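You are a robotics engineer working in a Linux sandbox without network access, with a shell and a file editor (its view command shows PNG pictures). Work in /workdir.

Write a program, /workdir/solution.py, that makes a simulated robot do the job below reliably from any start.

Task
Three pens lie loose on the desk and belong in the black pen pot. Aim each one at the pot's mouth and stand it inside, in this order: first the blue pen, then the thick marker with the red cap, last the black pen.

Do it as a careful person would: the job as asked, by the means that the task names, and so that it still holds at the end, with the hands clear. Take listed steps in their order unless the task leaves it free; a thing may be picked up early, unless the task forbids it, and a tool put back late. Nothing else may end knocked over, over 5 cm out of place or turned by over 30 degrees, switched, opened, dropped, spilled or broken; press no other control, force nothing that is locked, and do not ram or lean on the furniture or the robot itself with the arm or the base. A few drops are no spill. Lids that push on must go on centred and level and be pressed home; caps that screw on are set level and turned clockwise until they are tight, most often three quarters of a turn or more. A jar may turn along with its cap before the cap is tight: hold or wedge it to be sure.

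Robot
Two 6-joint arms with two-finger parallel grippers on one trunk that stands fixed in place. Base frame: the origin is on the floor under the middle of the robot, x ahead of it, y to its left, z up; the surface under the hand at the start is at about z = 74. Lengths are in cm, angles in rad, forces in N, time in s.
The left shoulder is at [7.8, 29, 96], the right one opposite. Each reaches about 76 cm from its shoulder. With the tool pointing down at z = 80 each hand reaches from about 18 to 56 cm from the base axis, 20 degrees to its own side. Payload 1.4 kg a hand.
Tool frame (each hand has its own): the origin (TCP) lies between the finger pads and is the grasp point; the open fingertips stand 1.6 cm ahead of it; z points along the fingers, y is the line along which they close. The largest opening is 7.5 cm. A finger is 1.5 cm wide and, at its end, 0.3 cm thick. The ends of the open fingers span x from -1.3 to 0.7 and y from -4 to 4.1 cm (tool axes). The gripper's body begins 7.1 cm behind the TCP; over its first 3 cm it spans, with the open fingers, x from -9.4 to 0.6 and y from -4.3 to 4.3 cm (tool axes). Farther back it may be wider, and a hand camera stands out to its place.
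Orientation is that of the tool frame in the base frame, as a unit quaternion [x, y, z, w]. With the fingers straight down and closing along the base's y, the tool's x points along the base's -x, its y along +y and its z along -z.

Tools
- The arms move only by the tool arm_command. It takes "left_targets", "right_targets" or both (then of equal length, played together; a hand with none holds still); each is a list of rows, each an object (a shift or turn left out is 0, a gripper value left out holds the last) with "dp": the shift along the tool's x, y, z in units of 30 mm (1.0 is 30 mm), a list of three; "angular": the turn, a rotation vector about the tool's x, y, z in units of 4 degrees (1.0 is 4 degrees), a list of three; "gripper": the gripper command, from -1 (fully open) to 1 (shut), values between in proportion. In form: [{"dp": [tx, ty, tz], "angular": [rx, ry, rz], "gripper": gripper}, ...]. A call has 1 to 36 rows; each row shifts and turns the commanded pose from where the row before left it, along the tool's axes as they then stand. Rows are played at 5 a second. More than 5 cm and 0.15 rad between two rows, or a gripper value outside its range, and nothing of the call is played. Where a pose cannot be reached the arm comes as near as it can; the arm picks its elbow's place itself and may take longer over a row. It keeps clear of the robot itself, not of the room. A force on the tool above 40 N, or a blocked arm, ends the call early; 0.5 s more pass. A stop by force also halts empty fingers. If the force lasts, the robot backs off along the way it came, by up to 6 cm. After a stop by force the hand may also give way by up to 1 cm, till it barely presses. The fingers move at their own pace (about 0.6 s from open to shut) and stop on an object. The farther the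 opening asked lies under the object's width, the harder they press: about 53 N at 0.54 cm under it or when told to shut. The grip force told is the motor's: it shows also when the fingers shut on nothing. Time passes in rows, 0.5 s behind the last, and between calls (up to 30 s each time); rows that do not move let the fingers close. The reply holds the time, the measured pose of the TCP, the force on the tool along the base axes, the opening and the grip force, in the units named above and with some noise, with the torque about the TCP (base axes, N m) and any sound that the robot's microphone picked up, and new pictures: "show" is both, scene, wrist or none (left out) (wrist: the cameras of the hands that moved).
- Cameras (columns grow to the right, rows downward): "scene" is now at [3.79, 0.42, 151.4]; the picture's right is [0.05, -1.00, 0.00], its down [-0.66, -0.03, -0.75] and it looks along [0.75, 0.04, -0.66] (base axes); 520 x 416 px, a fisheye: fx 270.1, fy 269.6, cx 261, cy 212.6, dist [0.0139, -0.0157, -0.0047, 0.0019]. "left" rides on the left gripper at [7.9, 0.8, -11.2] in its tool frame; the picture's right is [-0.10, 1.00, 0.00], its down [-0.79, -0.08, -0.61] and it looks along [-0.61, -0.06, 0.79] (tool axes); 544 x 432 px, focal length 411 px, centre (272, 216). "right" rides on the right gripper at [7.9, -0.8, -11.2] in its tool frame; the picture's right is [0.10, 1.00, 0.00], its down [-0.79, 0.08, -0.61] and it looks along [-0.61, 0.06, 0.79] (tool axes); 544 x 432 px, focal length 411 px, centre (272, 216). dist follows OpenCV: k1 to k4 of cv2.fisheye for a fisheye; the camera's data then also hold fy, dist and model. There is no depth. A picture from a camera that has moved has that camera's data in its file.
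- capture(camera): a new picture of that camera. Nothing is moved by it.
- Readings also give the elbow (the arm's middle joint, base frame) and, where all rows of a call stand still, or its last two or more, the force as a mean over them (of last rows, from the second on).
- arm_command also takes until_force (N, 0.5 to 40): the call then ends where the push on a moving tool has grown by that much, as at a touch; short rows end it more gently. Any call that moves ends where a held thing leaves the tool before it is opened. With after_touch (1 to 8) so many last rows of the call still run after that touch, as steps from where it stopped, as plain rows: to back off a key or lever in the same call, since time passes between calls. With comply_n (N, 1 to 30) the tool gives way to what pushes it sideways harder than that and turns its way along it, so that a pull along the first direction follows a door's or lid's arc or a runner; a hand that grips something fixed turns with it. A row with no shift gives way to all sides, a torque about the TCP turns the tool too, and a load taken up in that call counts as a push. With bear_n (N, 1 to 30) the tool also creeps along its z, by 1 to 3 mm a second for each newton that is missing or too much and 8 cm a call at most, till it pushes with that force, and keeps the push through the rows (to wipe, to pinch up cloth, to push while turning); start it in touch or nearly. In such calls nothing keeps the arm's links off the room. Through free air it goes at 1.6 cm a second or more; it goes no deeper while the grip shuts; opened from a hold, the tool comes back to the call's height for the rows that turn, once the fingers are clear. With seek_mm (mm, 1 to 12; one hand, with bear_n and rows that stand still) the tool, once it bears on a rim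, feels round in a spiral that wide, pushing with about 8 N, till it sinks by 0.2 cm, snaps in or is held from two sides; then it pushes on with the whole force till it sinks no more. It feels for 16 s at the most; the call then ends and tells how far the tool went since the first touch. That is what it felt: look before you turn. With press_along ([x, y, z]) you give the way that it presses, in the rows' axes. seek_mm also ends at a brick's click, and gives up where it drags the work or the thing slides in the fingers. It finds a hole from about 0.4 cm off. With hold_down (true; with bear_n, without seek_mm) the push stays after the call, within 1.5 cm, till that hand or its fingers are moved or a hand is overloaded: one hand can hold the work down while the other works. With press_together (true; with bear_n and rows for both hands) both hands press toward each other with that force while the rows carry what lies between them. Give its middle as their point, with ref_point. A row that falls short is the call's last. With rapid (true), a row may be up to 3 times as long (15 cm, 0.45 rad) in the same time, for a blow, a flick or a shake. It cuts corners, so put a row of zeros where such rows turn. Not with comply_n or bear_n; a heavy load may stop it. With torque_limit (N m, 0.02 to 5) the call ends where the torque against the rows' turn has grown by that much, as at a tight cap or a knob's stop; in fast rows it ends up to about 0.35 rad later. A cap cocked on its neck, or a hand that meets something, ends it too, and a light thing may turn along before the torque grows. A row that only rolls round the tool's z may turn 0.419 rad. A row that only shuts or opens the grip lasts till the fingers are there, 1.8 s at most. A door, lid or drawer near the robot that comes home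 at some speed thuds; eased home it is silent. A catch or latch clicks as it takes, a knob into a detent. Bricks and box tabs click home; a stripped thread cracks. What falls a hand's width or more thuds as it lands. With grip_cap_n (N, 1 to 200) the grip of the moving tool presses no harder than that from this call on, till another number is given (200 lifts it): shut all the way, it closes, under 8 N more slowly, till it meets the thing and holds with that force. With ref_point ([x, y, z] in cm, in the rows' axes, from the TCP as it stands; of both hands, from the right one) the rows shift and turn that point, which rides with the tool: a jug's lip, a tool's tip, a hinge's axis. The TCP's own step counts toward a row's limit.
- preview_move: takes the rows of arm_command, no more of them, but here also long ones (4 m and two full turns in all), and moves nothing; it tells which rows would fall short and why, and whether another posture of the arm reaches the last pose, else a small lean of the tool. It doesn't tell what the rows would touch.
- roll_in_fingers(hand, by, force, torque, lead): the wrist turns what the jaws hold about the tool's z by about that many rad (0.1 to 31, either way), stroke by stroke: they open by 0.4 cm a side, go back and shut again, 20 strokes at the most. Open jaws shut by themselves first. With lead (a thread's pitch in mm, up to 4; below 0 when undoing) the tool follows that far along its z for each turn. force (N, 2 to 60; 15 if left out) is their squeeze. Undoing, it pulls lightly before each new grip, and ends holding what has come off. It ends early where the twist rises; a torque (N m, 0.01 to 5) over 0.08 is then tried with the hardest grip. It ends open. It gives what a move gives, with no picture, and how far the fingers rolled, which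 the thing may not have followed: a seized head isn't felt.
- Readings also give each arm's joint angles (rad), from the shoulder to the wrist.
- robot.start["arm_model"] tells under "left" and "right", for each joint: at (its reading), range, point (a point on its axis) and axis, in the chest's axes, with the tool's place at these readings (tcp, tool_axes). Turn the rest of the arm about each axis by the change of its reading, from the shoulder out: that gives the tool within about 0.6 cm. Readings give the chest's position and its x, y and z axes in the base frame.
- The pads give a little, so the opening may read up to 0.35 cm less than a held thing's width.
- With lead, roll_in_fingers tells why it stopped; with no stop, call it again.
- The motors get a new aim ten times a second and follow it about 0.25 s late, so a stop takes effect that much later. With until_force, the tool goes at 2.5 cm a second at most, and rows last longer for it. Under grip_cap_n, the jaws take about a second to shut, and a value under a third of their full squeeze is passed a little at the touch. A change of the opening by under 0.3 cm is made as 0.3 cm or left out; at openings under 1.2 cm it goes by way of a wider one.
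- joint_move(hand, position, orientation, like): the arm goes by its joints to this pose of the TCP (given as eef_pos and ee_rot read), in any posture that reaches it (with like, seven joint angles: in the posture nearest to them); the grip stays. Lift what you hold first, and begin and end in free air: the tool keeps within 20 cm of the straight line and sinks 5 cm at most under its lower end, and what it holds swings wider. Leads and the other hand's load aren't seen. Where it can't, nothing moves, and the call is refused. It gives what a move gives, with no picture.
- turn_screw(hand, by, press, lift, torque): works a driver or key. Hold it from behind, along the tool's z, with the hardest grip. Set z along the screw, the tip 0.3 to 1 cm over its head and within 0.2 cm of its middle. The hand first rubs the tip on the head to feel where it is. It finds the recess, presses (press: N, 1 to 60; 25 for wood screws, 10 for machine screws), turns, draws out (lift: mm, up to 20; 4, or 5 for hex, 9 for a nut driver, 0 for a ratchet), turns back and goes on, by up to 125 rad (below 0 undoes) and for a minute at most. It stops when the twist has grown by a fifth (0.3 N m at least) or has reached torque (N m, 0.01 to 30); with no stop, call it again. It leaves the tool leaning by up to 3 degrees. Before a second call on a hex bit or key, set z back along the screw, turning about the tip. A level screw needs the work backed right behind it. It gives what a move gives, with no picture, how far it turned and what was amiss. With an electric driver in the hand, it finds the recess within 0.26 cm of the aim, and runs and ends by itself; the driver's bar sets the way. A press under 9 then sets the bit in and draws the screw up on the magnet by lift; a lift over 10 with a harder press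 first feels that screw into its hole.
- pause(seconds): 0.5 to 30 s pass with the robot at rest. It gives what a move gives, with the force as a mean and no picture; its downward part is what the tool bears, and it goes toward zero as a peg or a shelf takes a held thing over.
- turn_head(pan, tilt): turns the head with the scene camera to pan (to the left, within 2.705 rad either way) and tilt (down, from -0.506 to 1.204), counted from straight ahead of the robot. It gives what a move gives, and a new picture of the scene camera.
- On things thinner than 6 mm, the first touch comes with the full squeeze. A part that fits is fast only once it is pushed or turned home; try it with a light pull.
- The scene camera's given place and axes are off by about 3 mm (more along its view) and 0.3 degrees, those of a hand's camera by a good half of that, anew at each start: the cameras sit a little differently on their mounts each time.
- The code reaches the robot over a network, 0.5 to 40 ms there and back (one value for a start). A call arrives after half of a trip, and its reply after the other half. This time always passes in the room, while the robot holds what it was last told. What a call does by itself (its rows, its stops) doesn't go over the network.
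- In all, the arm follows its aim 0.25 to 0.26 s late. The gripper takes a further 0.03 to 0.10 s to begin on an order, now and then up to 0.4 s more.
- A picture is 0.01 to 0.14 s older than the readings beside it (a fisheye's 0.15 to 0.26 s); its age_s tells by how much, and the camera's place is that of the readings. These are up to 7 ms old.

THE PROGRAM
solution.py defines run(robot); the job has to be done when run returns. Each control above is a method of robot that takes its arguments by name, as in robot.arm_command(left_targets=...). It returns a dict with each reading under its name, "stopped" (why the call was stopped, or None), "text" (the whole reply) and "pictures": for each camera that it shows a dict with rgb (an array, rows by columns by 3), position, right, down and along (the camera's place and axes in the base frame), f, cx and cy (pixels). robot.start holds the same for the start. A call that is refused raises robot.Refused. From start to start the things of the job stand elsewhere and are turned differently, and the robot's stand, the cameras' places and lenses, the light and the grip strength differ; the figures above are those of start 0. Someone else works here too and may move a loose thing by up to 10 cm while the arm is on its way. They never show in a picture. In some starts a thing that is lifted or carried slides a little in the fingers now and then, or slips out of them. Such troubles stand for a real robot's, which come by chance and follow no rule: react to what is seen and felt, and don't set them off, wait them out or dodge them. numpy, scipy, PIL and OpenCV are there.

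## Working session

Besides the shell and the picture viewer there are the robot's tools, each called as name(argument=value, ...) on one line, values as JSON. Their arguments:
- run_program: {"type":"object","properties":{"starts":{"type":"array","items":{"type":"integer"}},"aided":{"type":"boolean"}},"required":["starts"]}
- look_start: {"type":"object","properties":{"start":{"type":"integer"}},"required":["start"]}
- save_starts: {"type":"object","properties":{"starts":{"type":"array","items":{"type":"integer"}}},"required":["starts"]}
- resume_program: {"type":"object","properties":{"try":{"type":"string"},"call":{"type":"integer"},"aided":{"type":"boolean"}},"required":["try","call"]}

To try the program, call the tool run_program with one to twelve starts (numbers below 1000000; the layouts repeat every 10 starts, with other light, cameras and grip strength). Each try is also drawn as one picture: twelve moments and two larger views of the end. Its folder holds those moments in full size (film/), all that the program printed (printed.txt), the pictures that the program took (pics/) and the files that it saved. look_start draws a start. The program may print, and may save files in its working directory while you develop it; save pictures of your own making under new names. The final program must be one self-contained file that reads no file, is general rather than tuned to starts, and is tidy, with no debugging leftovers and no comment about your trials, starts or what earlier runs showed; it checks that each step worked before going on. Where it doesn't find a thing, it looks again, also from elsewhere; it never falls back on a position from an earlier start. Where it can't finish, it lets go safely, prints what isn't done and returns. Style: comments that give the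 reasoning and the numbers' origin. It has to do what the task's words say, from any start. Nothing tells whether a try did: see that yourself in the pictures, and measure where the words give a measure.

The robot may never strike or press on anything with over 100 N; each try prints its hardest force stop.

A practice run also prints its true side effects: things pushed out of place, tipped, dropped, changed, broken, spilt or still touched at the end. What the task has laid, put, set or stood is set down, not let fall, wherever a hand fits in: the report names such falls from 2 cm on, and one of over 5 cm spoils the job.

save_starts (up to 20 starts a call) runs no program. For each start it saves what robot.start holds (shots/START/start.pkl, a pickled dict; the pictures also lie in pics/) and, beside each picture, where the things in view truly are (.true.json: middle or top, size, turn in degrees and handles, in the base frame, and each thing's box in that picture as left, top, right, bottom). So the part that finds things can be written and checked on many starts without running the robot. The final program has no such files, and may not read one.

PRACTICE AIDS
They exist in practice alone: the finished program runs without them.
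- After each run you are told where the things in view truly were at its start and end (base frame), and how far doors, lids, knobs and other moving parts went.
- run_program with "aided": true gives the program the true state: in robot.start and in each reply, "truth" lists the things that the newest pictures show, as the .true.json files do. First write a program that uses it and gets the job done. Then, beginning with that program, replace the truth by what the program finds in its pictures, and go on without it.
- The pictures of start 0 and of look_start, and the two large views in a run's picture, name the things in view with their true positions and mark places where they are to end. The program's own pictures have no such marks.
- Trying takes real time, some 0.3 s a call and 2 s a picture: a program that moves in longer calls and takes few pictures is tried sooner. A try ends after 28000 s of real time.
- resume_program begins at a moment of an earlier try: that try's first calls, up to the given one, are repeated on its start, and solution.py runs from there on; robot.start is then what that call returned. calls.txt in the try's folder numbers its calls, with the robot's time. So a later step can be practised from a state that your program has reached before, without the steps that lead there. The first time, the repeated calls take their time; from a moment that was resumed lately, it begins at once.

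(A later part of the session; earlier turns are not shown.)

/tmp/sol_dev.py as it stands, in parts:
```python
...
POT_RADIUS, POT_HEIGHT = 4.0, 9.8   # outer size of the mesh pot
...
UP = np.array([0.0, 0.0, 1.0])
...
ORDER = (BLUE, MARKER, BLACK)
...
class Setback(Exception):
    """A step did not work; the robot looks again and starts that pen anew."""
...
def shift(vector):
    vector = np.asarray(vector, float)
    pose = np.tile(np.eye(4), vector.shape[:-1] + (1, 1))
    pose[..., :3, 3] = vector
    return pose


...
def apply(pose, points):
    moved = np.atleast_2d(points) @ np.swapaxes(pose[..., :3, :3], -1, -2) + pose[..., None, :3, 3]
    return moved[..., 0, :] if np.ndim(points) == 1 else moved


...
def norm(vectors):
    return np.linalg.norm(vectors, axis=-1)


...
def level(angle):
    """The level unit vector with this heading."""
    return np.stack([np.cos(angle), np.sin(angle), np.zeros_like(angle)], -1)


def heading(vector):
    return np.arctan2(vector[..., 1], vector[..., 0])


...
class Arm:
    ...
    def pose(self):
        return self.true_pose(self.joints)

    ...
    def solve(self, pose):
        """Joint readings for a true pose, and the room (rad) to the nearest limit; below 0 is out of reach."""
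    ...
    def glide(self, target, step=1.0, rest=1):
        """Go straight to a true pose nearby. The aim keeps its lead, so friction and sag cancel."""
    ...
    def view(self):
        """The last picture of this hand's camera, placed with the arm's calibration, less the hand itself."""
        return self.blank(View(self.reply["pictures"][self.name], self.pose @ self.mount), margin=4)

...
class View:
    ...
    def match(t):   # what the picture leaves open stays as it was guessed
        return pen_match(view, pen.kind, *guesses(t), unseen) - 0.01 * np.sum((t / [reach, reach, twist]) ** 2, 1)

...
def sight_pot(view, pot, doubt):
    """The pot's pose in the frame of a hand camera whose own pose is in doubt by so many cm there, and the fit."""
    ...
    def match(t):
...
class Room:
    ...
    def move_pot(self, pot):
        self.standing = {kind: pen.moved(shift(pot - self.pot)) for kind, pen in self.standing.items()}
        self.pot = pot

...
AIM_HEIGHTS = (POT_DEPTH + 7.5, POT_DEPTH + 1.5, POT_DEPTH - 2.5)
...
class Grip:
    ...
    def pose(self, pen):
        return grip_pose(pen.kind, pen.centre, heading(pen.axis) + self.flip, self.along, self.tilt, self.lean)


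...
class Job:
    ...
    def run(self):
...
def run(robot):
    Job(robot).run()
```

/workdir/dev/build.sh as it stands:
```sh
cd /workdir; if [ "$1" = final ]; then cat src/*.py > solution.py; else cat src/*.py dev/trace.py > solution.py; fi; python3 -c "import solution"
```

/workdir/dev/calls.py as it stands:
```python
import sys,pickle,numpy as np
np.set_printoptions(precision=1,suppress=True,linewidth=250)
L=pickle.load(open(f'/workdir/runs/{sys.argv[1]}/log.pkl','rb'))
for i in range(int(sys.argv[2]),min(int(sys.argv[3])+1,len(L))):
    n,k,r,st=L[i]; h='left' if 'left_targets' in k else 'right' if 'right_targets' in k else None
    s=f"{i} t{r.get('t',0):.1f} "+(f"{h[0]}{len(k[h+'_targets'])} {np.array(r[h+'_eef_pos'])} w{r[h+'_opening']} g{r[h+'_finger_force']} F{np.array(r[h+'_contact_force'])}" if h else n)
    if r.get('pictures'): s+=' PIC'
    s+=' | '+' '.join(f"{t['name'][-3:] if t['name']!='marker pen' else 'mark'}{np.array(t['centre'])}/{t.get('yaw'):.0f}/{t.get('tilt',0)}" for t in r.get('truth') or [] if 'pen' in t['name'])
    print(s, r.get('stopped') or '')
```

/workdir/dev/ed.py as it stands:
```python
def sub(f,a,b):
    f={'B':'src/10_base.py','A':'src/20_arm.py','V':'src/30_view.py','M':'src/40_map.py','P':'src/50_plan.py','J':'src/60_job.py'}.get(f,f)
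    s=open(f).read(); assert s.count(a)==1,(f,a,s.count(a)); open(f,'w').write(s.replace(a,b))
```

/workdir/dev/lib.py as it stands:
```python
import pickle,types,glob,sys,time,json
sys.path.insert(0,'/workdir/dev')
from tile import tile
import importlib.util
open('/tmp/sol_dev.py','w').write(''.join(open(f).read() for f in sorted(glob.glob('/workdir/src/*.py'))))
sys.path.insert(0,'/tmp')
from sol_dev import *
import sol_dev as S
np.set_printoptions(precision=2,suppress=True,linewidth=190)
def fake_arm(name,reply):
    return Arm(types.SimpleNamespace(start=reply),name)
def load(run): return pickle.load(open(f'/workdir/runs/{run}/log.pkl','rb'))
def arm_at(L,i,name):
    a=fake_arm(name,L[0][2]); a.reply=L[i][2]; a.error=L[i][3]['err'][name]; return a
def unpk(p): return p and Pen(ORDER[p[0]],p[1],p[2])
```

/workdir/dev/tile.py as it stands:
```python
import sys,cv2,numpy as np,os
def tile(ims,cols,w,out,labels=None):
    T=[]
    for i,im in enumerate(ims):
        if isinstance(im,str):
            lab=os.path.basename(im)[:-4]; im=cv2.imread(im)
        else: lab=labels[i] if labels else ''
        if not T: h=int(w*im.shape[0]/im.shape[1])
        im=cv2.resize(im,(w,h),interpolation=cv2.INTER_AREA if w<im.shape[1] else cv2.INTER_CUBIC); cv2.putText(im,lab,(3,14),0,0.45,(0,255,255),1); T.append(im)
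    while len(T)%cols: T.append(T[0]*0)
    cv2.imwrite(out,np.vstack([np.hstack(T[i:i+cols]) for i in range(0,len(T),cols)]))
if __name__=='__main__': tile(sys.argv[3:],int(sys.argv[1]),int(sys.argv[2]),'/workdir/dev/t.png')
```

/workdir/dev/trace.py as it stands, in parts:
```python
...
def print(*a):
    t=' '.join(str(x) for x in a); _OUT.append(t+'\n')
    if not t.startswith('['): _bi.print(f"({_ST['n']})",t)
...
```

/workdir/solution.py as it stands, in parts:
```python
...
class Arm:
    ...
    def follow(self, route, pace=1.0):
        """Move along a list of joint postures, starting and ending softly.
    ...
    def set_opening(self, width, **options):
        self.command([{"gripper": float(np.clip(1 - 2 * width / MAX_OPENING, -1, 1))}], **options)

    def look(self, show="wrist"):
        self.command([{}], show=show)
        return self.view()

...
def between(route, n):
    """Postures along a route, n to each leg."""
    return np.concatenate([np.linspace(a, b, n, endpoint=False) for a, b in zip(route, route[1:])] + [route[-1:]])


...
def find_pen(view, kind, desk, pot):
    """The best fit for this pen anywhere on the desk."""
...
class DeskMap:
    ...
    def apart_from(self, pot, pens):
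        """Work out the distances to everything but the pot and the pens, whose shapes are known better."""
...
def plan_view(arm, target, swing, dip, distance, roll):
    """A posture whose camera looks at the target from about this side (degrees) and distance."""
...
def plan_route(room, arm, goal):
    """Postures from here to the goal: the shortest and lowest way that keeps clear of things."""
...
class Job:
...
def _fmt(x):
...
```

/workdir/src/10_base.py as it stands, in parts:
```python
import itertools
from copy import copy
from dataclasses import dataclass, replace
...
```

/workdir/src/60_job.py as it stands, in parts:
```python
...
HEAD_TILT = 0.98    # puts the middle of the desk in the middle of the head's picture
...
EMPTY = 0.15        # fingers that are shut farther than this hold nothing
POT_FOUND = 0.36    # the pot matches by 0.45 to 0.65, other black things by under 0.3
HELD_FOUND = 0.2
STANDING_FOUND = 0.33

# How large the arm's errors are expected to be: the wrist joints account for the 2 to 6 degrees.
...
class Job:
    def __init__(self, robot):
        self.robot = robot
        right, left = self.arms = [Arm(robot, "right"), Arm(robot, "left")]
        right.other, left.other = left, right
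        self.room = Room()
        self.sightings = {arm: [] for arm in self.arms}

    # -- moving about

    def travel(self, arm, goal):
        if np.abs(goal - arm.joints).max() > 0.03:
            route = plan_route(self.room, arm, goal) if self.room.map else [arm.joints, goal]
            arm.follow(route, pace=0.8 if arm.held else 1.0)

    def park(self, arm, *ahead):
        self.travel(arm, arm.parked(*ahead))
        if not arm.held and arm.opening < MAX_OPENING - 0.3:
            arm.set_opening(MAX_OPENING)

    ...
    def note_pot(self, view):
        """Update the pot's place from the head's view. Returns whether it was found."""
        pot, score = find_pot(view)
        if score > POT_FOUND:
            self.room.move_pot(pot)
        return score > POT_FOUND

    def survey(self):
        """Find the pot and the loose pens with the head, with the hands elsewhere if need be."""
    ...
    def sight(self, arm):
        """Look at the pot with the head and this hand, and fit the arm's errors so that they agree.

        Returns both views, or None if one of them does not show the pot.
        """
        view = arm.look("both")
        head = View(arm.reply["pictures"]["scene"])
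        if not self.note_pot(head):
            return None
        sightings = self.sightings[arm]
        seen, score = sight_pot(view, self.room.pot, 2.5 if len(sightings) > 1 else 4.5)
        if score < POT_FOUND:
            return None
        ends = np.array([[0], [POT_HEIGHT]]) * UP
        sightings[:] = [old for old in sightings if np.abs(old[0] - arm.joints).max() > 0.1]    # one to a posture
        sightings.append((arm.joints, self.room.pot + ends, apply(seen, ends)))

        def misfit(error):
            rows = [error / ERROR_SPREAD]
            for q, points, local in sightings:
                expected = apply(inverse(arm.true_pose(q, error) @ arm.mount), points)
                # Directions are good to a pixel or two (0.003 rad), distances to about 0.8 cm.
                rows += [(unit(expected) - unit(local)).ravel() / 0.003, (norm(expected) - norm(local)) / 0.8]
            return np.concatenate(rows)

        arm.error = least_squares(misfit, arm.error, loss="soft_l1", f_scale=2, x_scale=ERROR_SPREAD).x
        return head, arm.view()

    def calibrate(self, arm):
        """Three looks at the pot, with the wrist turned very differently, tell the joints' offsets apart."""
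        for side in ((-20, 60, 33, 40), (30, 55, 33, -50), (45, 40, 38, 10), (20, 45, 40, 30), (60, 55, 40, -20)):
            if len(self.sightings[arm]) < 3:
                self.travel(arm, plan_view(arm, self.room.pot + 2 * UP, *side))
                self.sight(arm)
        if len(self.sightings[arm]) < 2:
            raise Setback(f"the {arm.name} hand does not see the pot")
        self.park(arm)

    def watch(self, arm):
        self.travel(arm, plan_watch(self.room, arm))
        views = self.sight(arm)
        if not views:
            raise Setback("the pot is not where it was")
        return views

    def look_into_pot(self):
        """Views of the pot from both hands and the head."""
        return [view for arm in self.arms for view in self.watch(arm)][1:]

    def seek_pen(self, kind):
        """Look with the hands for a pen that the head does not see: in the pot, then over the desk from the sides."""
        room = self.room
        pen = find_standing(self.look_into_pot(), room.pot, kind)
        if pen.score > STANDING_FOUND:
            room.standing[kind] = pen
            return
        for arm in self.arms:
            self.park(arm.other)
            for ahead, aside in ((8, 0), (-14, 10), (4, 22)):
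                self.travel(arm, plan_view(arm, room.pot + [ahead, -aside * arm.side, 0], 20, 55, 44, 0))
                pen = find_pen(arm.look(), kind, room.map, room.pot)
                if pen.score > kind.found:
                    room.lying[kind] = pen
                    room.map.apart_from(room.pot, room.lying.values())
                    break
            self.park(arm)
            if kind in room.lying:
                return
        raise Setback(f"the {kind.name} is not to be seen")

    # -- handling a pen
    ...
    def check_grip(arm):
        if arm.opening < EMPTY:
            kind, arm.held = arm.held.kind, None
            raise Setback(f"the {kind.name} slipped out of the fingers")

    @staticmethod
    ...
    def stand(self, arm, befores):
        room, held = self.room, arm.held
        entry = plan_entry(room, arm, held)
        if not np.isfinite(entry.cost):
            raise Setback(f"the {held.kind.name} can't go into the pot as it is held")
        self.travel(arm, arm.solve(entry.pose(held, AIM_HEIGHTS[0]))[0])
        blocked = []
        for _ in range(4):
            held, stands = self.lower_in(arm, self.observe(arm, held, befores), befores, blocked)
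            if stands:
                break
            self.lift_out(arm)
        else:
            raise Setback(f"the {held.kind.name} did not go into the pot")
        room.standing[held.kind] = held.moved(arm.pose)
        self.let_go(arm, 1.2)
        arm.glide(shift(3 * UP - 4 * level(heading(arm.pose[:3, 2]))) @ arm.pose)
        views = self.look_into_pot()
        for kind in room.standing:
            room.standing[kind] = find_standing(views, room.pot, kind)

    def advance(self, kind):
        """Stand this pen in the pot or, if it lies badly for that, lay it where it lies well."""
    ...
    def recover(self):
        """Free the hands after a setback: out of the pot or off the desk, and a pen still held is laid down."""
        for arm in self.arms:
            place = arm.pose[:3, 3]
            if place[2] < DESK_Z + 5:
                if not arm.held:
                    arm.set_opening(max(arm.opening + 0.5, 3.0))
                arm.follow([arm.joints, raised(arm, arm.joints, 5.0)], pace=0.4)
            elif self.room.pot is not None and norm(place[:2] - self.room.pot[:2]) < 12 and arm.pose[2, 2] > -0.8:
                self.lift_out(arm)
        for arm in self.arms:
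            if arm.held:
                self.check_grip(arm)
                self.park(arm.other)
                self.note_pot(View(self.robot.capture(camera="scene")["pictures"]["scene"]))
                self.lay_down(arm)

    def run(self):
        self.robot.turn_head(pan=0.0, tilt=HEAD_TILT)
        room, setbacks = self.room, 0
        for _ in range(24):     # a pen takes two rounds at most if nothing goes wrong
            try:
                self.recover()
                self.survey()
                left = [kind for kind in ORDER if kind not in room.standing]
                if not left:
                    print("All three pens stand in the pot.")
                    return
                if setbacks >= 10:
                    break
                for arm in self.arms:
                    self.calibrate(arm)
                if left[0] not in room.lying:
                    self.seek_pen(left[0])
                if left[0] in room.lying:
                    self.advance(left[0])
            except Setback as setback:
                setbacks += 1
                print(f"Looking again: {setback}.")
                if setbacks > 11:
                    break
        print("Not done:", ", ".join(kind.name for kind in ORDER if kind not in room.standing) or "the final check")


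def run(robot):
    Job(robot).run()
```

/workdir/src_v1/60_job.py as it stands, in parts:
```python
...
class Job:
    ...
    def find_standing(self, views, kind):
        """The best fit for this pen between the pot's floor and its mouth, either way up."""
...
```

```bash
cd /workdir; for r in runs/008_*; do echo $r; grep -h "find_pot" $r/trace.txt | sed 's/find_pot  -> //; s/ 74\.  *\]/]/' | tr '\n' ' ' | sed 's/ t[0-9]*\]//g; s/  */ /g'; echo; done; grep -h "sight_pot" runs/008_*/trace.txt | awk '$NF<0.45'
```

```text
runs/008_start30
[4 [53.92 5.12] 0.55 [6 [53.92 5.12] 0.53 [8 [53.92 5.15] 0.30 [10 [53.92 5.12] 0.55 [12 [53.92 5.12] 0.55 [15 [53.92 5.12] 0.53 [17 [53.92 5.08] 0.32 [19 [53.92 5.12] 0.55 [21 [53.92 5.12] 0.56 [24 [53.92 5.12] 0.55 [78 [54.2 5.33] 0.54 [79 [54.17 5.33] 0.53 [83 [54.2 5.33] 0.54 [110 [54.2 5.33] 0.55 [112 [54.2 5.33] 0.54 [183 [54.2 5.35] 0.53 [184 [54.2 5.35] 0.52 [188 [54.2 5.35] 0.52 [204 [54.2 5.35] 0.52 [227 [54.2 5.35] 0.52 [229 [54.2 5.35] 0.52 [278 [54.25 5.35] 0.48 [279 [54.23 5.38] 0.49 [283 [54.25 5.35] 0.48 
runs/008_start31
[4 [63.25 -2. ] 0.51 [6 [63.25 -2. ] 0.50 [8 [63.27 -1.95] 0.33 [10 [63.25 -2. ] 0.50 [12 [63.25 -2.02] 0.50 [15 [63.25 -2. ] 0.41 [17 [63.2 -2.02] 0.30 [19 [63.25 -2.02] 0.51 [21 [63.25 -2.02] 0.51 [30 [63.25 -2.02] 0.51 [58 [63.25 -2.02] 0.51 [60 [63.25 -2.02] 0.51 [108 [63.25 -2.02] 0.46 [110 [63.25 -2.02] 0.47 [114 [63.25 -2. ] 0.48 [141 [63.25 -2. ] 0.48 [143 [63.25 -2.02] 0.48 [197 [63.48 -1.85] 0.44 [198 [63.5 -1.8] 0.44 [202 [63.45 -1.8 ] 0.44 [228 [63.42 -1.82] 0.44 [230 [63.42 -1.85] 0.44 [278 [63.5 -1.85] 0.43 [279 [63.55 -1.82] 0.43 [283 [63.55 -1.82] 0.43 
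runs/008_start32
[4 [53.6 0.28] 0.56 [6 [53.6 0.28] 0.49 [8 [53.6 0.28] 0.31 [10 [53.6 0.28] 0.56 [12 [53.6 0.28] 0.56 [15 [53.6 0.25] 0.51 [17 [53.6 0.2] 0.31 [19 [53.6 0.28] 0.55 [21 [53.6 0.28] 0.56 [30 [53.6 0.28] 0.55 [57 [53.6 0.28] 0.55 [59 [53.6 0.28] 0.56 [110 [53.88 0.1 ] 0.49 [112 [53.88 0.05] 0.55 [116 [53.88 0.1 ] 0.53 [142 [53.88 0.1 ] 0.53 [144 [53.88 0.1 ] 0.54 [190 [53.85 0.05] 0.52 [191 [53.85 0.05] 0.52 [195 [53.85 0.07] 0.51 [197 [53.85 0.05] 0.52 [245 [53.2 0.62] 0.39 [247 [53.2 0.65] 0.46 [251 [53.2 0.65] 0.44 
runs/008_start33
[4 [54.35 -5.15] 0.52 [6 [54.35 -5.15] 0.51 [8 [54.33 -5.1 ] 0.30 [10 [54.35 -5.17] 0.52 [12 [54.33 -5.15] 0.51 [15 [54.35 -5.15] 0.46 [17 [54.33 -5.17] 0.27 [19 [54.33 -5.15] 0.52 [21 [54.35 -5.17] 0.52 [24 [54.33 -5.15] 0.51 [71 [54.73 -5.03] 0.50 [72 [54.73 -5.03] 0.49 [76 [54.7 -5. ] 0.48 [100 [54.73 -5.03] 0.50 [102 [54.73 -5.03] 0.50 [152 [54.75 -5.2 ] 0.28 [157 [54.73 -5.1 ] 0.45 [159 [54.77 -5.12] 0.45 [209 [54.75 -5.12] 0.45 [211 [54.77 -5.12] 0.45 [215 [54.77 -5.12] 0.45 
runs/008_start34
[4 [58.12 0.47] 0.59 [6 [58.12 0.5 ] 0.53 [8 [58.15 0.5 ] 0.33 [10 [58.15 0.47] 0.59 [12 [58.12 0.47] 0.58 [15 [58.12 0.5 ] 0.56 [17 [58.1 0.47] 0.32 [19 [58.15 0.53] 0.58 [21 [58.15 0.53] 0.58 [24 [58.12 0.5 ] 0.58 [75 [58.25 0.53] 0.55 [76 [58.25 0.53] 0.55 [80 [58.25 0.53] 0.55 [108 [58.25 0.53] 0.56 [110 [58.25 0.53] 0.55 [187 [59.75 0.38] 0.38 [189 [59.75 0.38] 0.51 [193 [59.75 0.38] 0.51 [219 [59.75 0.38] 0.51 [221 [59.75 0.38] 0.51 [268 [59.75 0.28] 0.44 [269 [59.75 0.28] 0.45 [273 [59.75 0.28] 0.45 
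runs/008_start35
[4 [50.5 5.2] 0.52 [6 [50.52 5.25] 0.49 [8 [50.5 5.28] 0.27 [10 [50.5 5.22] 0.51 [12 [50.5 5.22] 0.51 [15 [50.5 5.22] 0.47 [17 [50.5 5.15] 0.29 [19 [50.5 5.22] 0.51 [21 [50.5 5.22] 0.51 [24 [50.5 5.22] 0.51 [44 [50.52 5.22] 0.51 [46 [50.5 5.22] 0.51 [97 [50.6 5.28] 0.48 [98 [50.6 5.28] 0.48 [102 [50.6 5.28] 0.49 [126 [50.6 5.28] 0.49 [128 [50.6 5.28] 0.49 [194 [50.65 5.2 ] 0.38 [196 [50.62 5.22] 0.46 [200 [50.62 5.22] 0.47 [227 [50.65 5.22] 0.47 [229 [50.65 5.22] 0.47 [275 [50.62 5.22] 0.40 [276 [50.62 5.22] 0.41 [280 [50.62 5.22] 0.41 
runs/008_start36
[4 [54.48 -0.05] 0.53 [6 [54.48 -0.05] 0.49 [8 [54.45 -0.05] 0.30 [10 [54.48 -0.05] 0.51 [12 [54.48 -0.05] 0.52 [15 [54.48 -0.05] 0.48 [17 [54.45 -0.17] 0.32 [19 [54.48 -0.05] 0.53 [21 [54.48 -0.05] 0.53 [24 [54.48 -0.05] 0.53 [73 [54.73 0.03] 0.51 [74 [54.73 0.03] 0.51 [78 [54.7 0.05] 0.52 [104 [54.73 0.03] 0.51 [106 [54.73 0.03] 0.51 [155 [54.73 0.05] 0.50 [156 [54.73 0.05] 0.49 [160 [54.7 0.05] 0.51 [187 [54.7 0.05] 0.51 [189 [54.73 0.05] 0.51 [234 [54.73 0.1 ] 0.43 [235 [54.7 0.05] 0.43 [239 [54.73 0.07] 0.43 
runs/008_start37
[4 [49.6 0.17] 0.49 [6 [49.6 0.15] 0.47 [8 [49.58 0.25] 0.29 [10 [49.6 0.15] 0.48 [12 [49.6 0.15] 0.48 [15 [49.62 0.15] 0.45 [17 [49.58 0.05] 0.29 [19 [49.6 0.15] 0.48 [21 [49.6 0.15] 0.48 [24 [49.6 0.15] 0.48 [43 [49.6 0.17] 0.49 [45 [49.6 0.15] 0.48 [54 [49.6 0.17] 0.49 [56 [49.6 0.15] 0.48 [105 [49.9 0.3] 0.47 [106 [49.9 0.3] 0.48 [110 [49.85 0.3 ] 0.48 [134 [49.85 0.28] 0.48 [136 [49.9 0.3] 0.48 [183 [50.08 0.05] 0.39 [185 [50.1 0.07] 0.44 [189 [50.1 0.07] 0.44 [191 [50.1 0.07] 0.44 [238 [49.1 0.68] 0.33 [243 [49.12 0.68] 0.42 
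runs/008_start38
[4 [54.38 -4.78] 0.51 [6 [54.38 -4.78] 0.51 [8 [54.38 -4.72] 0.33 [10 [54.38 -4.78] 0.52 [12 [54.38 -4.78] 0.52 [15 [54.38 -4.78] 0.50 [17 [54.42 -4.8 ] 0.30 [19 [54.38 -4.78] 0.51 [21 [54.38 -4.78] 0.51 [24 [54.38 -4.78] 0.51 [75 [54.7 -4.72] 0.49 [76 [54.7 -4.72] 0.49 [80 [54.73 -4.72] 0.48 [82 [54.73 -4.67] 0.48 [132 [54.77 -4.67] 0.45 [134 [54.77 -4.6 ] 0.45 [138 [54.77 -4.67] 0.44 [164 [54.77 -4.67] 0.43 [166 [54.77 -4.62] 0.43 [218 [55. -4.47] 0.45 [220 [55. -4.53] 0.44 [224 [55. -4.47] 0.43 
runs/008_start39
[4 [54.1 0.65] 0.52 [6 [54.1 0.65] 0.49 [8 [ 87.65 -31.62 ] 0.32 [10 [54.1 0.65] 0.52 [12 [54.1 0.65] 0.51 [15 [54.1 0.6] 0.47 [17 [54.1 0.6] 0.30 [19 [54.1 0.65] 0.52 [21 [54.1 0.65] 0.52 [24 [54.1 0.65] 0.52 [43 [54.1 0.65] 0.52 [45 [54.1 0.65] 0.52 [97 [54.48 0.8 ] 0.48 [99 [54.48 0.8 ] 0.48 [103 [54.48 0.8 ] 0.47 [126 [54.48 0.8 ] 0.48 [128 [54.48 0.8 ] 0.48 [180 [54.4 0.8] 0.46 [181 [54.4 0.8] 0.46 [185 [54.4 0.8] 0.45 [187 [54.4 0.8] 0.46 [238 [54.48 0.8 ] 0.38 [240 [54.45 0.8 ] 0.44 [244 [54.42 0.78] 0.45 
[278 t396] sight_pot  -> [  0.82 -13.17  45.64] 0.40 
[197 t290] sight_pot  -> [  1.15 -14.12  45.71] 0.44 
[278 t403] sight_pot  -> [  1.61 -13.89  45.68] 0.39 
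[211 t299] sight_pot  -> [ -1.37 -13.04  46.52] 0.41 
[268 t373] sight_pot  -> [  1.71 -13.13  46.6 ] 0.39 
[97 t153] sight_pot  -> [  0.98 -12.43  46.62] 0.40 
[275 t394] sight_pot  -> [  0.66 -12.56  46.66] 0.37 
[155 t226] sight_pot  -> [  1.43 -13.29  45.99] 0.44 
[234 t335] sight_pot  -> [  1.46 -13.4   45.72] 0.42 
[218 t308] sight_pot  -> [  1.26 -13.42  46.26] 0.38 
[240 t358] sight_pot  -> [ -1.66 -13.09  47.09] 0.43 
```

```bash
cd /workdir; cat > dev/e26.py <<'E'
from lib import *
import re
from multiprocessing import Pool
def one(run):
    L=load(run); out=[]; rng=np.random.default_rng(int(run[9:]))
    calls=[int(re.match(r'\[(\d+)',l)[1]) for l in open(f'runs/{run}/trace.txt') if '] sight_pot' in l]
    for n in calls[8::5]:
        name=[k for k in('right','left') if k in L[n][2]['pictures']][0]
        v=arm_at(L,n,name).view(); pot=L[n][3]['pot']
        true,_=sight_pot(v,pot,2.5)
        d=rng.uniform(3,10)
        seen,s=sight_pot(v,pot+d*level(rng.uniform(0,6.3)),2.5)
        out.append((s,d,norm(seen[:3,3]-true[:3,3]),norm(apply(seen,POT_HEIGHT*UP)-apply(true,POT_HEIGHT*UP))))
    return out
if __name__=='__main__':
    R=np.array(sorted(sum(Pool(2).map(one,[r[5:] for r in sorted(glob.glob(f'runs/{sys.argv[1]}_*'))]),[])))
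    print(len(R)); print(R[-25:])
E
python3 dev/e26.py 008
```

```text
43
[[ 0.15  8.04  6.56  7.85]
 [ 0.16  9.53  9.65 10.6 ]
 [ 0.16  7.74  9.22 11.05]
 [ 0.16  7.71  7.73  7.05]
 [ 0.19  7.81  5.43  5.34]
 [ 0.19  9.17  9.03 11.09]
 [ 0.19  6.65  9.72  9.7 ]
 [ 0.2   6.4   3.96  5.15]
 [ 0.21  7.05 12.75 11.55]
 [ 0.23  5.29  5.51  4.57]
 [ 0.24  5.79  1.63  0.62]
 [ 0.24  5.37  3.88  3.91]
 [ 0.28  5.64  4.51  3.86]
 [ 0.3   6.39  2.58  2.07]
 [ 0.41  4.65  0.94  0.98]
 [ 0.45  3.48  0.07  0.08]
 [ 0.48  4.7   1.25  1.01]
 [ 0.49  3.65  0.45  0.04]
 [ 0.49  3.68  0.21  0.07]
 [ 0.51  4.06  0.03  0.03]
 [ 0.53  3.36  0.21  0.15]
 [ 0.56  3.03  0.07  0.04]
 [ 0.59  3.95  0.08  0.08]
 [ 0.6   4.26  0.1   0.1 ]
 [ 0.65  4.12  0.08  0.09]]
```

```bash
cd /workdir; python3 - <<'E'
import sys; sys.path.insert(0,'dev')
from ed import sub
sub('J','''POT_FOUND = 0.36    # the pot matches by 0.45 to 0.65, other black things by under 0.3
HELD_FOUND = 0.2
STANDING_FOUND = 0.33
''','''ROUNDS = 20         # of looking and acting: two at most for each pen, and the rest for setbacks

# How well a thing has to match. The pot in full view gets 0.4 to 0.65, the less the more pens
# are in it; other black things and wrong places get about 0.3.
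POT_FOUND = 0.36    # anywhere on the desk
POT_SIGHTED = 0.32  # by a hand, near where the head saw it
POT_STILL = 0.25    # where it stood before; this lets a hand hide half of it
HELD_FOUND = 0.2    # what a pen gets that is wholly hidden; one in sight gets 0.3 or more
POTTED_FOUND = 0.2  # the mesh and the other pens hide up to two thirds of a pen in the pot
''')
sub('J','''        if score > POT_FOUND:
            self.room.move_pot(pot)
        return score > POT_FOUND
''','''        unmoved = self.room.pot is not None and norm(pot - self.room.pot) < 2
        found = score > (POT_STILL if unmoved else POT_FOUND)
        if found:
            self.room.move_pot(pot)
        return found
''')
sub('J','''        if score < POT_FOUND:
            return None''','''        if score < POT_SIGHTED:
            return None''')
sub('J','''        if score < POT_FOUND:
            raise''','''        if score < POT_SIGHTED:
            raise''')
sub('J','''        """Three looks at the pot,''','''        """Four looks at the pot,''')
sub('J','if len(self.sightings[arm]) < 3:','if len(self.sightings[arm]) < 4:')
sub('J','''    def look_into_pot(self):
        """Views of the pot from both hands and the head."""
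        return [view for arm in self.arms for view in self.watch(arm)][1:]
''','''    def look_into_pot(self, arm):
        """Views of the pot from both hands and the head. This hand moves first, as it may be in the way."""
        return [*self.watch(arm), *self.watch(arm.other)][1:]
''')
sub('J','''        """Look with the hands for a pen that the head does not see: in the pot, then over the desk from the sides."""
        room = self.room
        pen = find_standing(self.look_into_pot(), room.pot, kind)
        if pen.score > STANDING_FOUND:
            room.standing[kind] = pen
            return
        for arm in self.arms:
            self.park(arm.other)
''','''        """Look with the hands for a pen that the head does not see: over the desk from the sides, then in the pot."""
        room = self.room
        for arm in self.arms:
''')
sub('J','''        raise Setback(f"the {kind.name} is not to be seen")
''','''        pen = find_standing(self.look_into_pot(self.arms[0]), room.pot, kind)
        if pen.score < POTTED_FOUND or kind not in self.aimed:
            raise Setback(f"the {kind.name} is not to be seen")
        room.standing[kind] = pen
''')
sub('J','''        self.sightings = {arm: [] for arm in self.arms}
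''','''        self.sightings = {arm: [] for arm in self.arms}
        self.aimed = set()      # the pens that have been carried to the pot, and so may have slipped into it
''')
sub('J','''        self.travel(arm, arm.solve(entry.pose(held, AIM_HEIGHTS[0]))[0])
''','''        self.aimed.add(held.kind)
        self.travel(arm, arm.solve(entry.pose(held, AIM_HEIGHTS[0]))[0])
''')
sub('J','''        arm.glide(shift(3 * UP - 4 * level(heading(arm.pose[:3, 2]))) @ arm.pose)
        views = self.look_into_pot()
''','''        # The first 2 cm upward only take back the push, and the fingers must not drag over the other pens' tops.
        arm.glide(shift(6.5 * UP - 3 * level(heading(arm.pose[:3, 2]))) @ arm.pose)
        views = self.look_into_pot(arm)
''')
s=open('src/60_job.py').read()
i=s.index('    def run(self):'); j=s.index('def run(robot):')
s=s[:i]+'''    def to_do(self):
        return [kind for kind in ORDER if kind not in self.room.standing]

    def run(self):
        self.robot.turn_head(pan=0.0, tilt=HEAD_TILT)
        for _ in range(ROUNDS):
            try:
                self.recover()
                self.survey()
                if not self.to_do():
                    print("All three pens stand in the pot.")
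                    return
                for arm in self.arms:
                    self.calibrate(arm)
                kind = self.to_do()[0]
                if kind not in self.room.lying:
                    self.seek_pen(kind)
                if kind in self.room.lying:
                    self.advance(kind)
            except Setback as setback:
                print(f"Looking again: {setback}.")
        for arm in self.arms:
            with suppress(Setback):
                self.recover()
                self.park(arm)
        print("Not done:", ", ".join(kind.name for kind in self.to_do()) or "the final check")


'''+s[j:]
open('src/60_job.py','w').write(s)
sub('B','from copy import copy','from contextlib import suppress\nfrom copy import copy')
sub('J','''            if arm.held:
                self.check_grip(arm)
                self.park(arm.other)''','''            if arm.opening < EMPTY:
                arm.held = None
            if arm.held:
                self.park(arm.other)''')
E
sed -n '/def recover/,/def to_do/p' src/60_job.py; grep -h -B3 -A6 "left the tool" runs/008_start35/trace.txt | cut -c1-200; python3 dev/calls.py 008_start35 38 44; python3 dev/calls.py 008_start37 37 43
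```

```text
    def recover(self):
        """Free the hands after a setback: out of the pot or off the desk, and a pen still held is laid down."""
        for arm in self.arms:
            place = arm.pose[:3, 3]
            if place[2] < DESK_Z + 5:
                if not arm.held:
                    arm.set_opening(max(arm.opening + 0.5, 3.0))
                arm.follow([arm.joints, raised(arm, arm.joints, 5.0)], pace=0.4)
            elif self.room.pot is not None and norm(place[:2] - self.room.pot[:2]) < 12 and arm.pose[2, 2] > -0.8:
                self.lift_out(arm)
        for arm in self.arms:
            if arm.opening < EMPTY:
                arm.held = None
            if arm.held:
                self.park(arm.other)
                self.note_pot(View(self.robot.capture(camera="scene")["pictures"]["scene"]))
                self.lay_down(arm)

    def to_do(self):
[37 t71] feel_way right@[42.94 -6.77 75.47] w3.02 -> 0.27 
[39 t74] pick  ->  right@[42.2  -7.   78.83] w1.12 <blue  [ 4.07 -0.    2.8 ] [0.94 0.   0.34] s0.84>
[39 t74] plan_entry right@[42.2  -7.   78.83] w1.12 -> <entry [50.1   5.22 74.3 ] b61 l8 c0.05> 
[40 t77] TEXT ['stopped in row 8 (right hand): the held thing left the tool; the commanded pose is now the measured one']
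Looking again: the right arm stopped (stopped in row 8 (right hand): the held thing left the tool; the commanded pose is now the measured one).
Looking again: the blue pen slipped out of the fingers.
[44 t85] find_pot  -> [50.52  5.22 74.  ] 0.51 
[44 t85] find_pen  -> <blue  [40.6  -8.08 74.5 ] [0. 1. 0.] s0.86> 
[44 t85] find_pen  -> <marke [53.64 -3.6  74.9 ] [0.98 0.2  0.  ] s0.77> 
[44 t85] find_pen  -> <black [50.53 19.83 74.5 ] [1.   0.08 0.  ] s0.78> 
[44 t85] plan_entry right@[ 26.22 -31.87 100.11] w7.49 -> <entry [50.12  5.22 74.3 ] b61 l8 c0.03> 
38 t72.1 r1 [42.  -6.7 75.2] w1.12 g27.7 F[-2.5 -2.8  7.3] | pen[42.1 -1.2 74.5]/91/1 pot[49.8  5.3 78.9]/169/0 mark[52.7 -3.5 74.9]/11/0 pen[49.1 20.  74.5]/-177/0 
39 t74.0 r7 [41.3 -6.9 78.6] w1.12 g27.6 F[ 2.8  1.3 -3.3] | pen[41.3 -1.4 77.7]/91/1 pot[49.8  5.3 78.9]/169/0 mark[52.7 -3.5 74.9]/11/0 pen[49.1 20.  74.5]/-177/0 
40 t76.7 r36 [40.4 -6.9 92.4] w0.0 g11.8 F[ 0.3 -0.1 -0.5] | pen[40.  -7.4 74.4]/90/36 pot[49.8  5.3 78.9]/169/0 mark[52.7 -3.5 74.9]/11/0 pen[49.1 20.  74.5]/-177/0 stopped in row 8 (right hand): the held thing left the tool; the commanded pose is now the measured one
41 t80.3 r15 [ 25.7 -31.4 100.2] w0.0 g12.8 F[2.7 1.6 1.6] | pen[40.  -7.4 74.4]/90/36 pot[49.8  5.3 78.9]/169/0 mark[52.7 -3.5 74.9]/11/0 pen[49.1 20.  74.5]/-177/0 
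42 t81.4 r1 [ 25.6 -31.4 100.2] w7.49 g0.1 F[2.  1.1 2.4] | pen[40.  -7.4 74.4]/90/36 pot[49.8  5.3 78.9]/169/0 mark[52.7 -3.5 74.9]/11/0 pen[49.1 20.  74.5]/-177/0 
43 t85.0 l15 [ 26.2  32.  100.5] w7.49 g0.1 F[ 2.1 -0.4  1.6] | pen[40.  -7.4 74.4]/90/36 pot[49.8  5.3 78.9]/169/0 mark[52.7 -3.5 74.9]/11/0 pen[49.1 20.  74.5]/-177/0 
44 t0.0 capture PIC | pen[40.  -7.4 74.4]/90/36 pot[49.8  5.3 78.9]/169/0 mark[52.7 -3.5 74.9]/11/0 pen[49.1 20.  74.5]/-177/0 
37 t70.3 r1 [ 45.1 -14.3  75.3] w0.81 g33.8 F[ 1.5 -0.1  5.2] | pen[ 45.2 -10.5  74.5]/-91/18 pot[49.   0.  78.9]/-90/0 mark[ 55.1 -10.9  74.9]/14/0 pen[43.5 14.5 74.5]/-80/0 
38 t72.5 r7 [ 44.3 -14.6  78.6] w0.0 g38.7 F[0.  0.1 0.4] | pen[ 44.3 -10.8  74.4]/-94/36 pot[49.   0.  78.9]/-90/0 mark[ 55.1 -10.9  74.9]/14/0 pen[43.5 14.5 74.5]/-80/0 stopped in row 7 (right hand): the held thing left the tool; the commanded pose is now the measured one
39 t74.4 r7 [ 43.4 -14.9  82.9] w0.0 g38.4 F[-0.1  1.1 -2.4] | pen[ 44.3 -10.8  74.4]/-94/36 pot[49.   0.  78.9]/-90/0 mark[ 55.1 -10.9  74.9]/14/0 pen[43.5 14.5 74.5]/-80/0 
40 t78.4 r17 [ 26.  -31.9 100.1] w0.0 g38.7 F[3.3 0.6 2. ] | pen[ 44.3 -10.8  74.4]/-94/36 pot[49.   0.  78.9]/-90/0 mark[ 55.1 -10.9  74.9]/14/0 pen[43.5 14.5 74.5]/-80/0 
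41 t79.7 r1 [ 25.9 -32.  100.1] w7.47 g0.1 F[1.5 1.6 0.2] | pen[ 44.3 -10.8  74.4]/-94/36 pot[49.   0.  78.9]/-90/0 mark[ 55.1 -10.9  74.9]/14/0 pen[43.5 14.5 74.5]/-80/0 
42 t83.3 l15 [ 26.3  31.5 100.3] w7.51 g0.0 F[ 1.5 -0.7  0. ] | pen[ 44.3 -10.8  74.4]/-94/36 pot[49.   0.  78.9]/-90/0 mark[ 55.1 -10.9  74.9]/14/0 pen[43.5 14.5 74.5]/-80/0 
43 t0.0 capture PIC | pen[ 44.3 -10.8  74.4]/-94/36 pot[49.   0.  78.9]/-90/0 mark[ 55.1 -10.9  74.9]/14/0 pen[43.5 14.5 74.5]/-80/0 
```

```bash
cd /workdir; cat > dev/stress.py <<'E'

# ---- development only: staged mishaps, to exercise the recovery paths
_rng=None; _CNT={'drop':0,'hide':0}
_survey,_observe,_travel,_run=Job.survey,Job.observe,Job.travel,Job.run
def _drop(arm,why):
    _CNT['drop']+=1; print('STAGED drop',why,_fmt(arm),_fmt(arm.held)); arm.set_opening(3.5); arm.set_opening(0.0); Job.check_grip(arm)
def _s(self):
    _survey(self)
    if self.to_do() and _CNT['hide']<1 and _rng.random()<0.3:
        _CNT['hide']+=1; p=self.room.lying.pop(self.to_do()[0],None); print('STAGED hide',_fmt(p))
        self.room.map.apart_from(self.room.pot,self.room.lying.values())
def _o(self,arm,held,befores):
    if _CNT['drop']<2 and _rng.random()<0.1: _drop(arm,'at pot')
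    return _observe(self,arm,held,befores)
def _t(self,arm,goal):
    if arm.held and _CNT['drop']<2 and _rng.random()<0.35:
        q=between(plan_route(self.room,arm,goal),8); arm.follow(list(q[:int(_rng.uniform(0.2,1)*len(q))+2]),0.8); _drop(arm,'on the way')
    _travel(self,arm,goal)
def _r(self):
    global _rng
    _CNT.update(drop=0,hide=0)
    _rng=np.random.default_rng(int(self.robot.start['pictures']['scene']['rgb'].sum())); _run(self)
    room=self.room
    for arm in self.arms:
        for ahead, aside in ((8, 0), (-14, 10), (4, 22)):
            self.travel(arm, plan_view(arm, room.pot + [ahead, -aside * arm.side, 0], 20, 55, 44, 0))
            v=arm.look(); print('absent',[round(float(find_pen(v,k,room.map,room.pot).score),2) for k in ORDER])
        self.park(arm)
Job.survey,Job.observe,Job.travel,Job.run=_s,_o,_t,_r
E
sh dev/build.sh; cat dev/stress.py >> solution.py; python3 -c "import solution"
```

```text
(no output)
```

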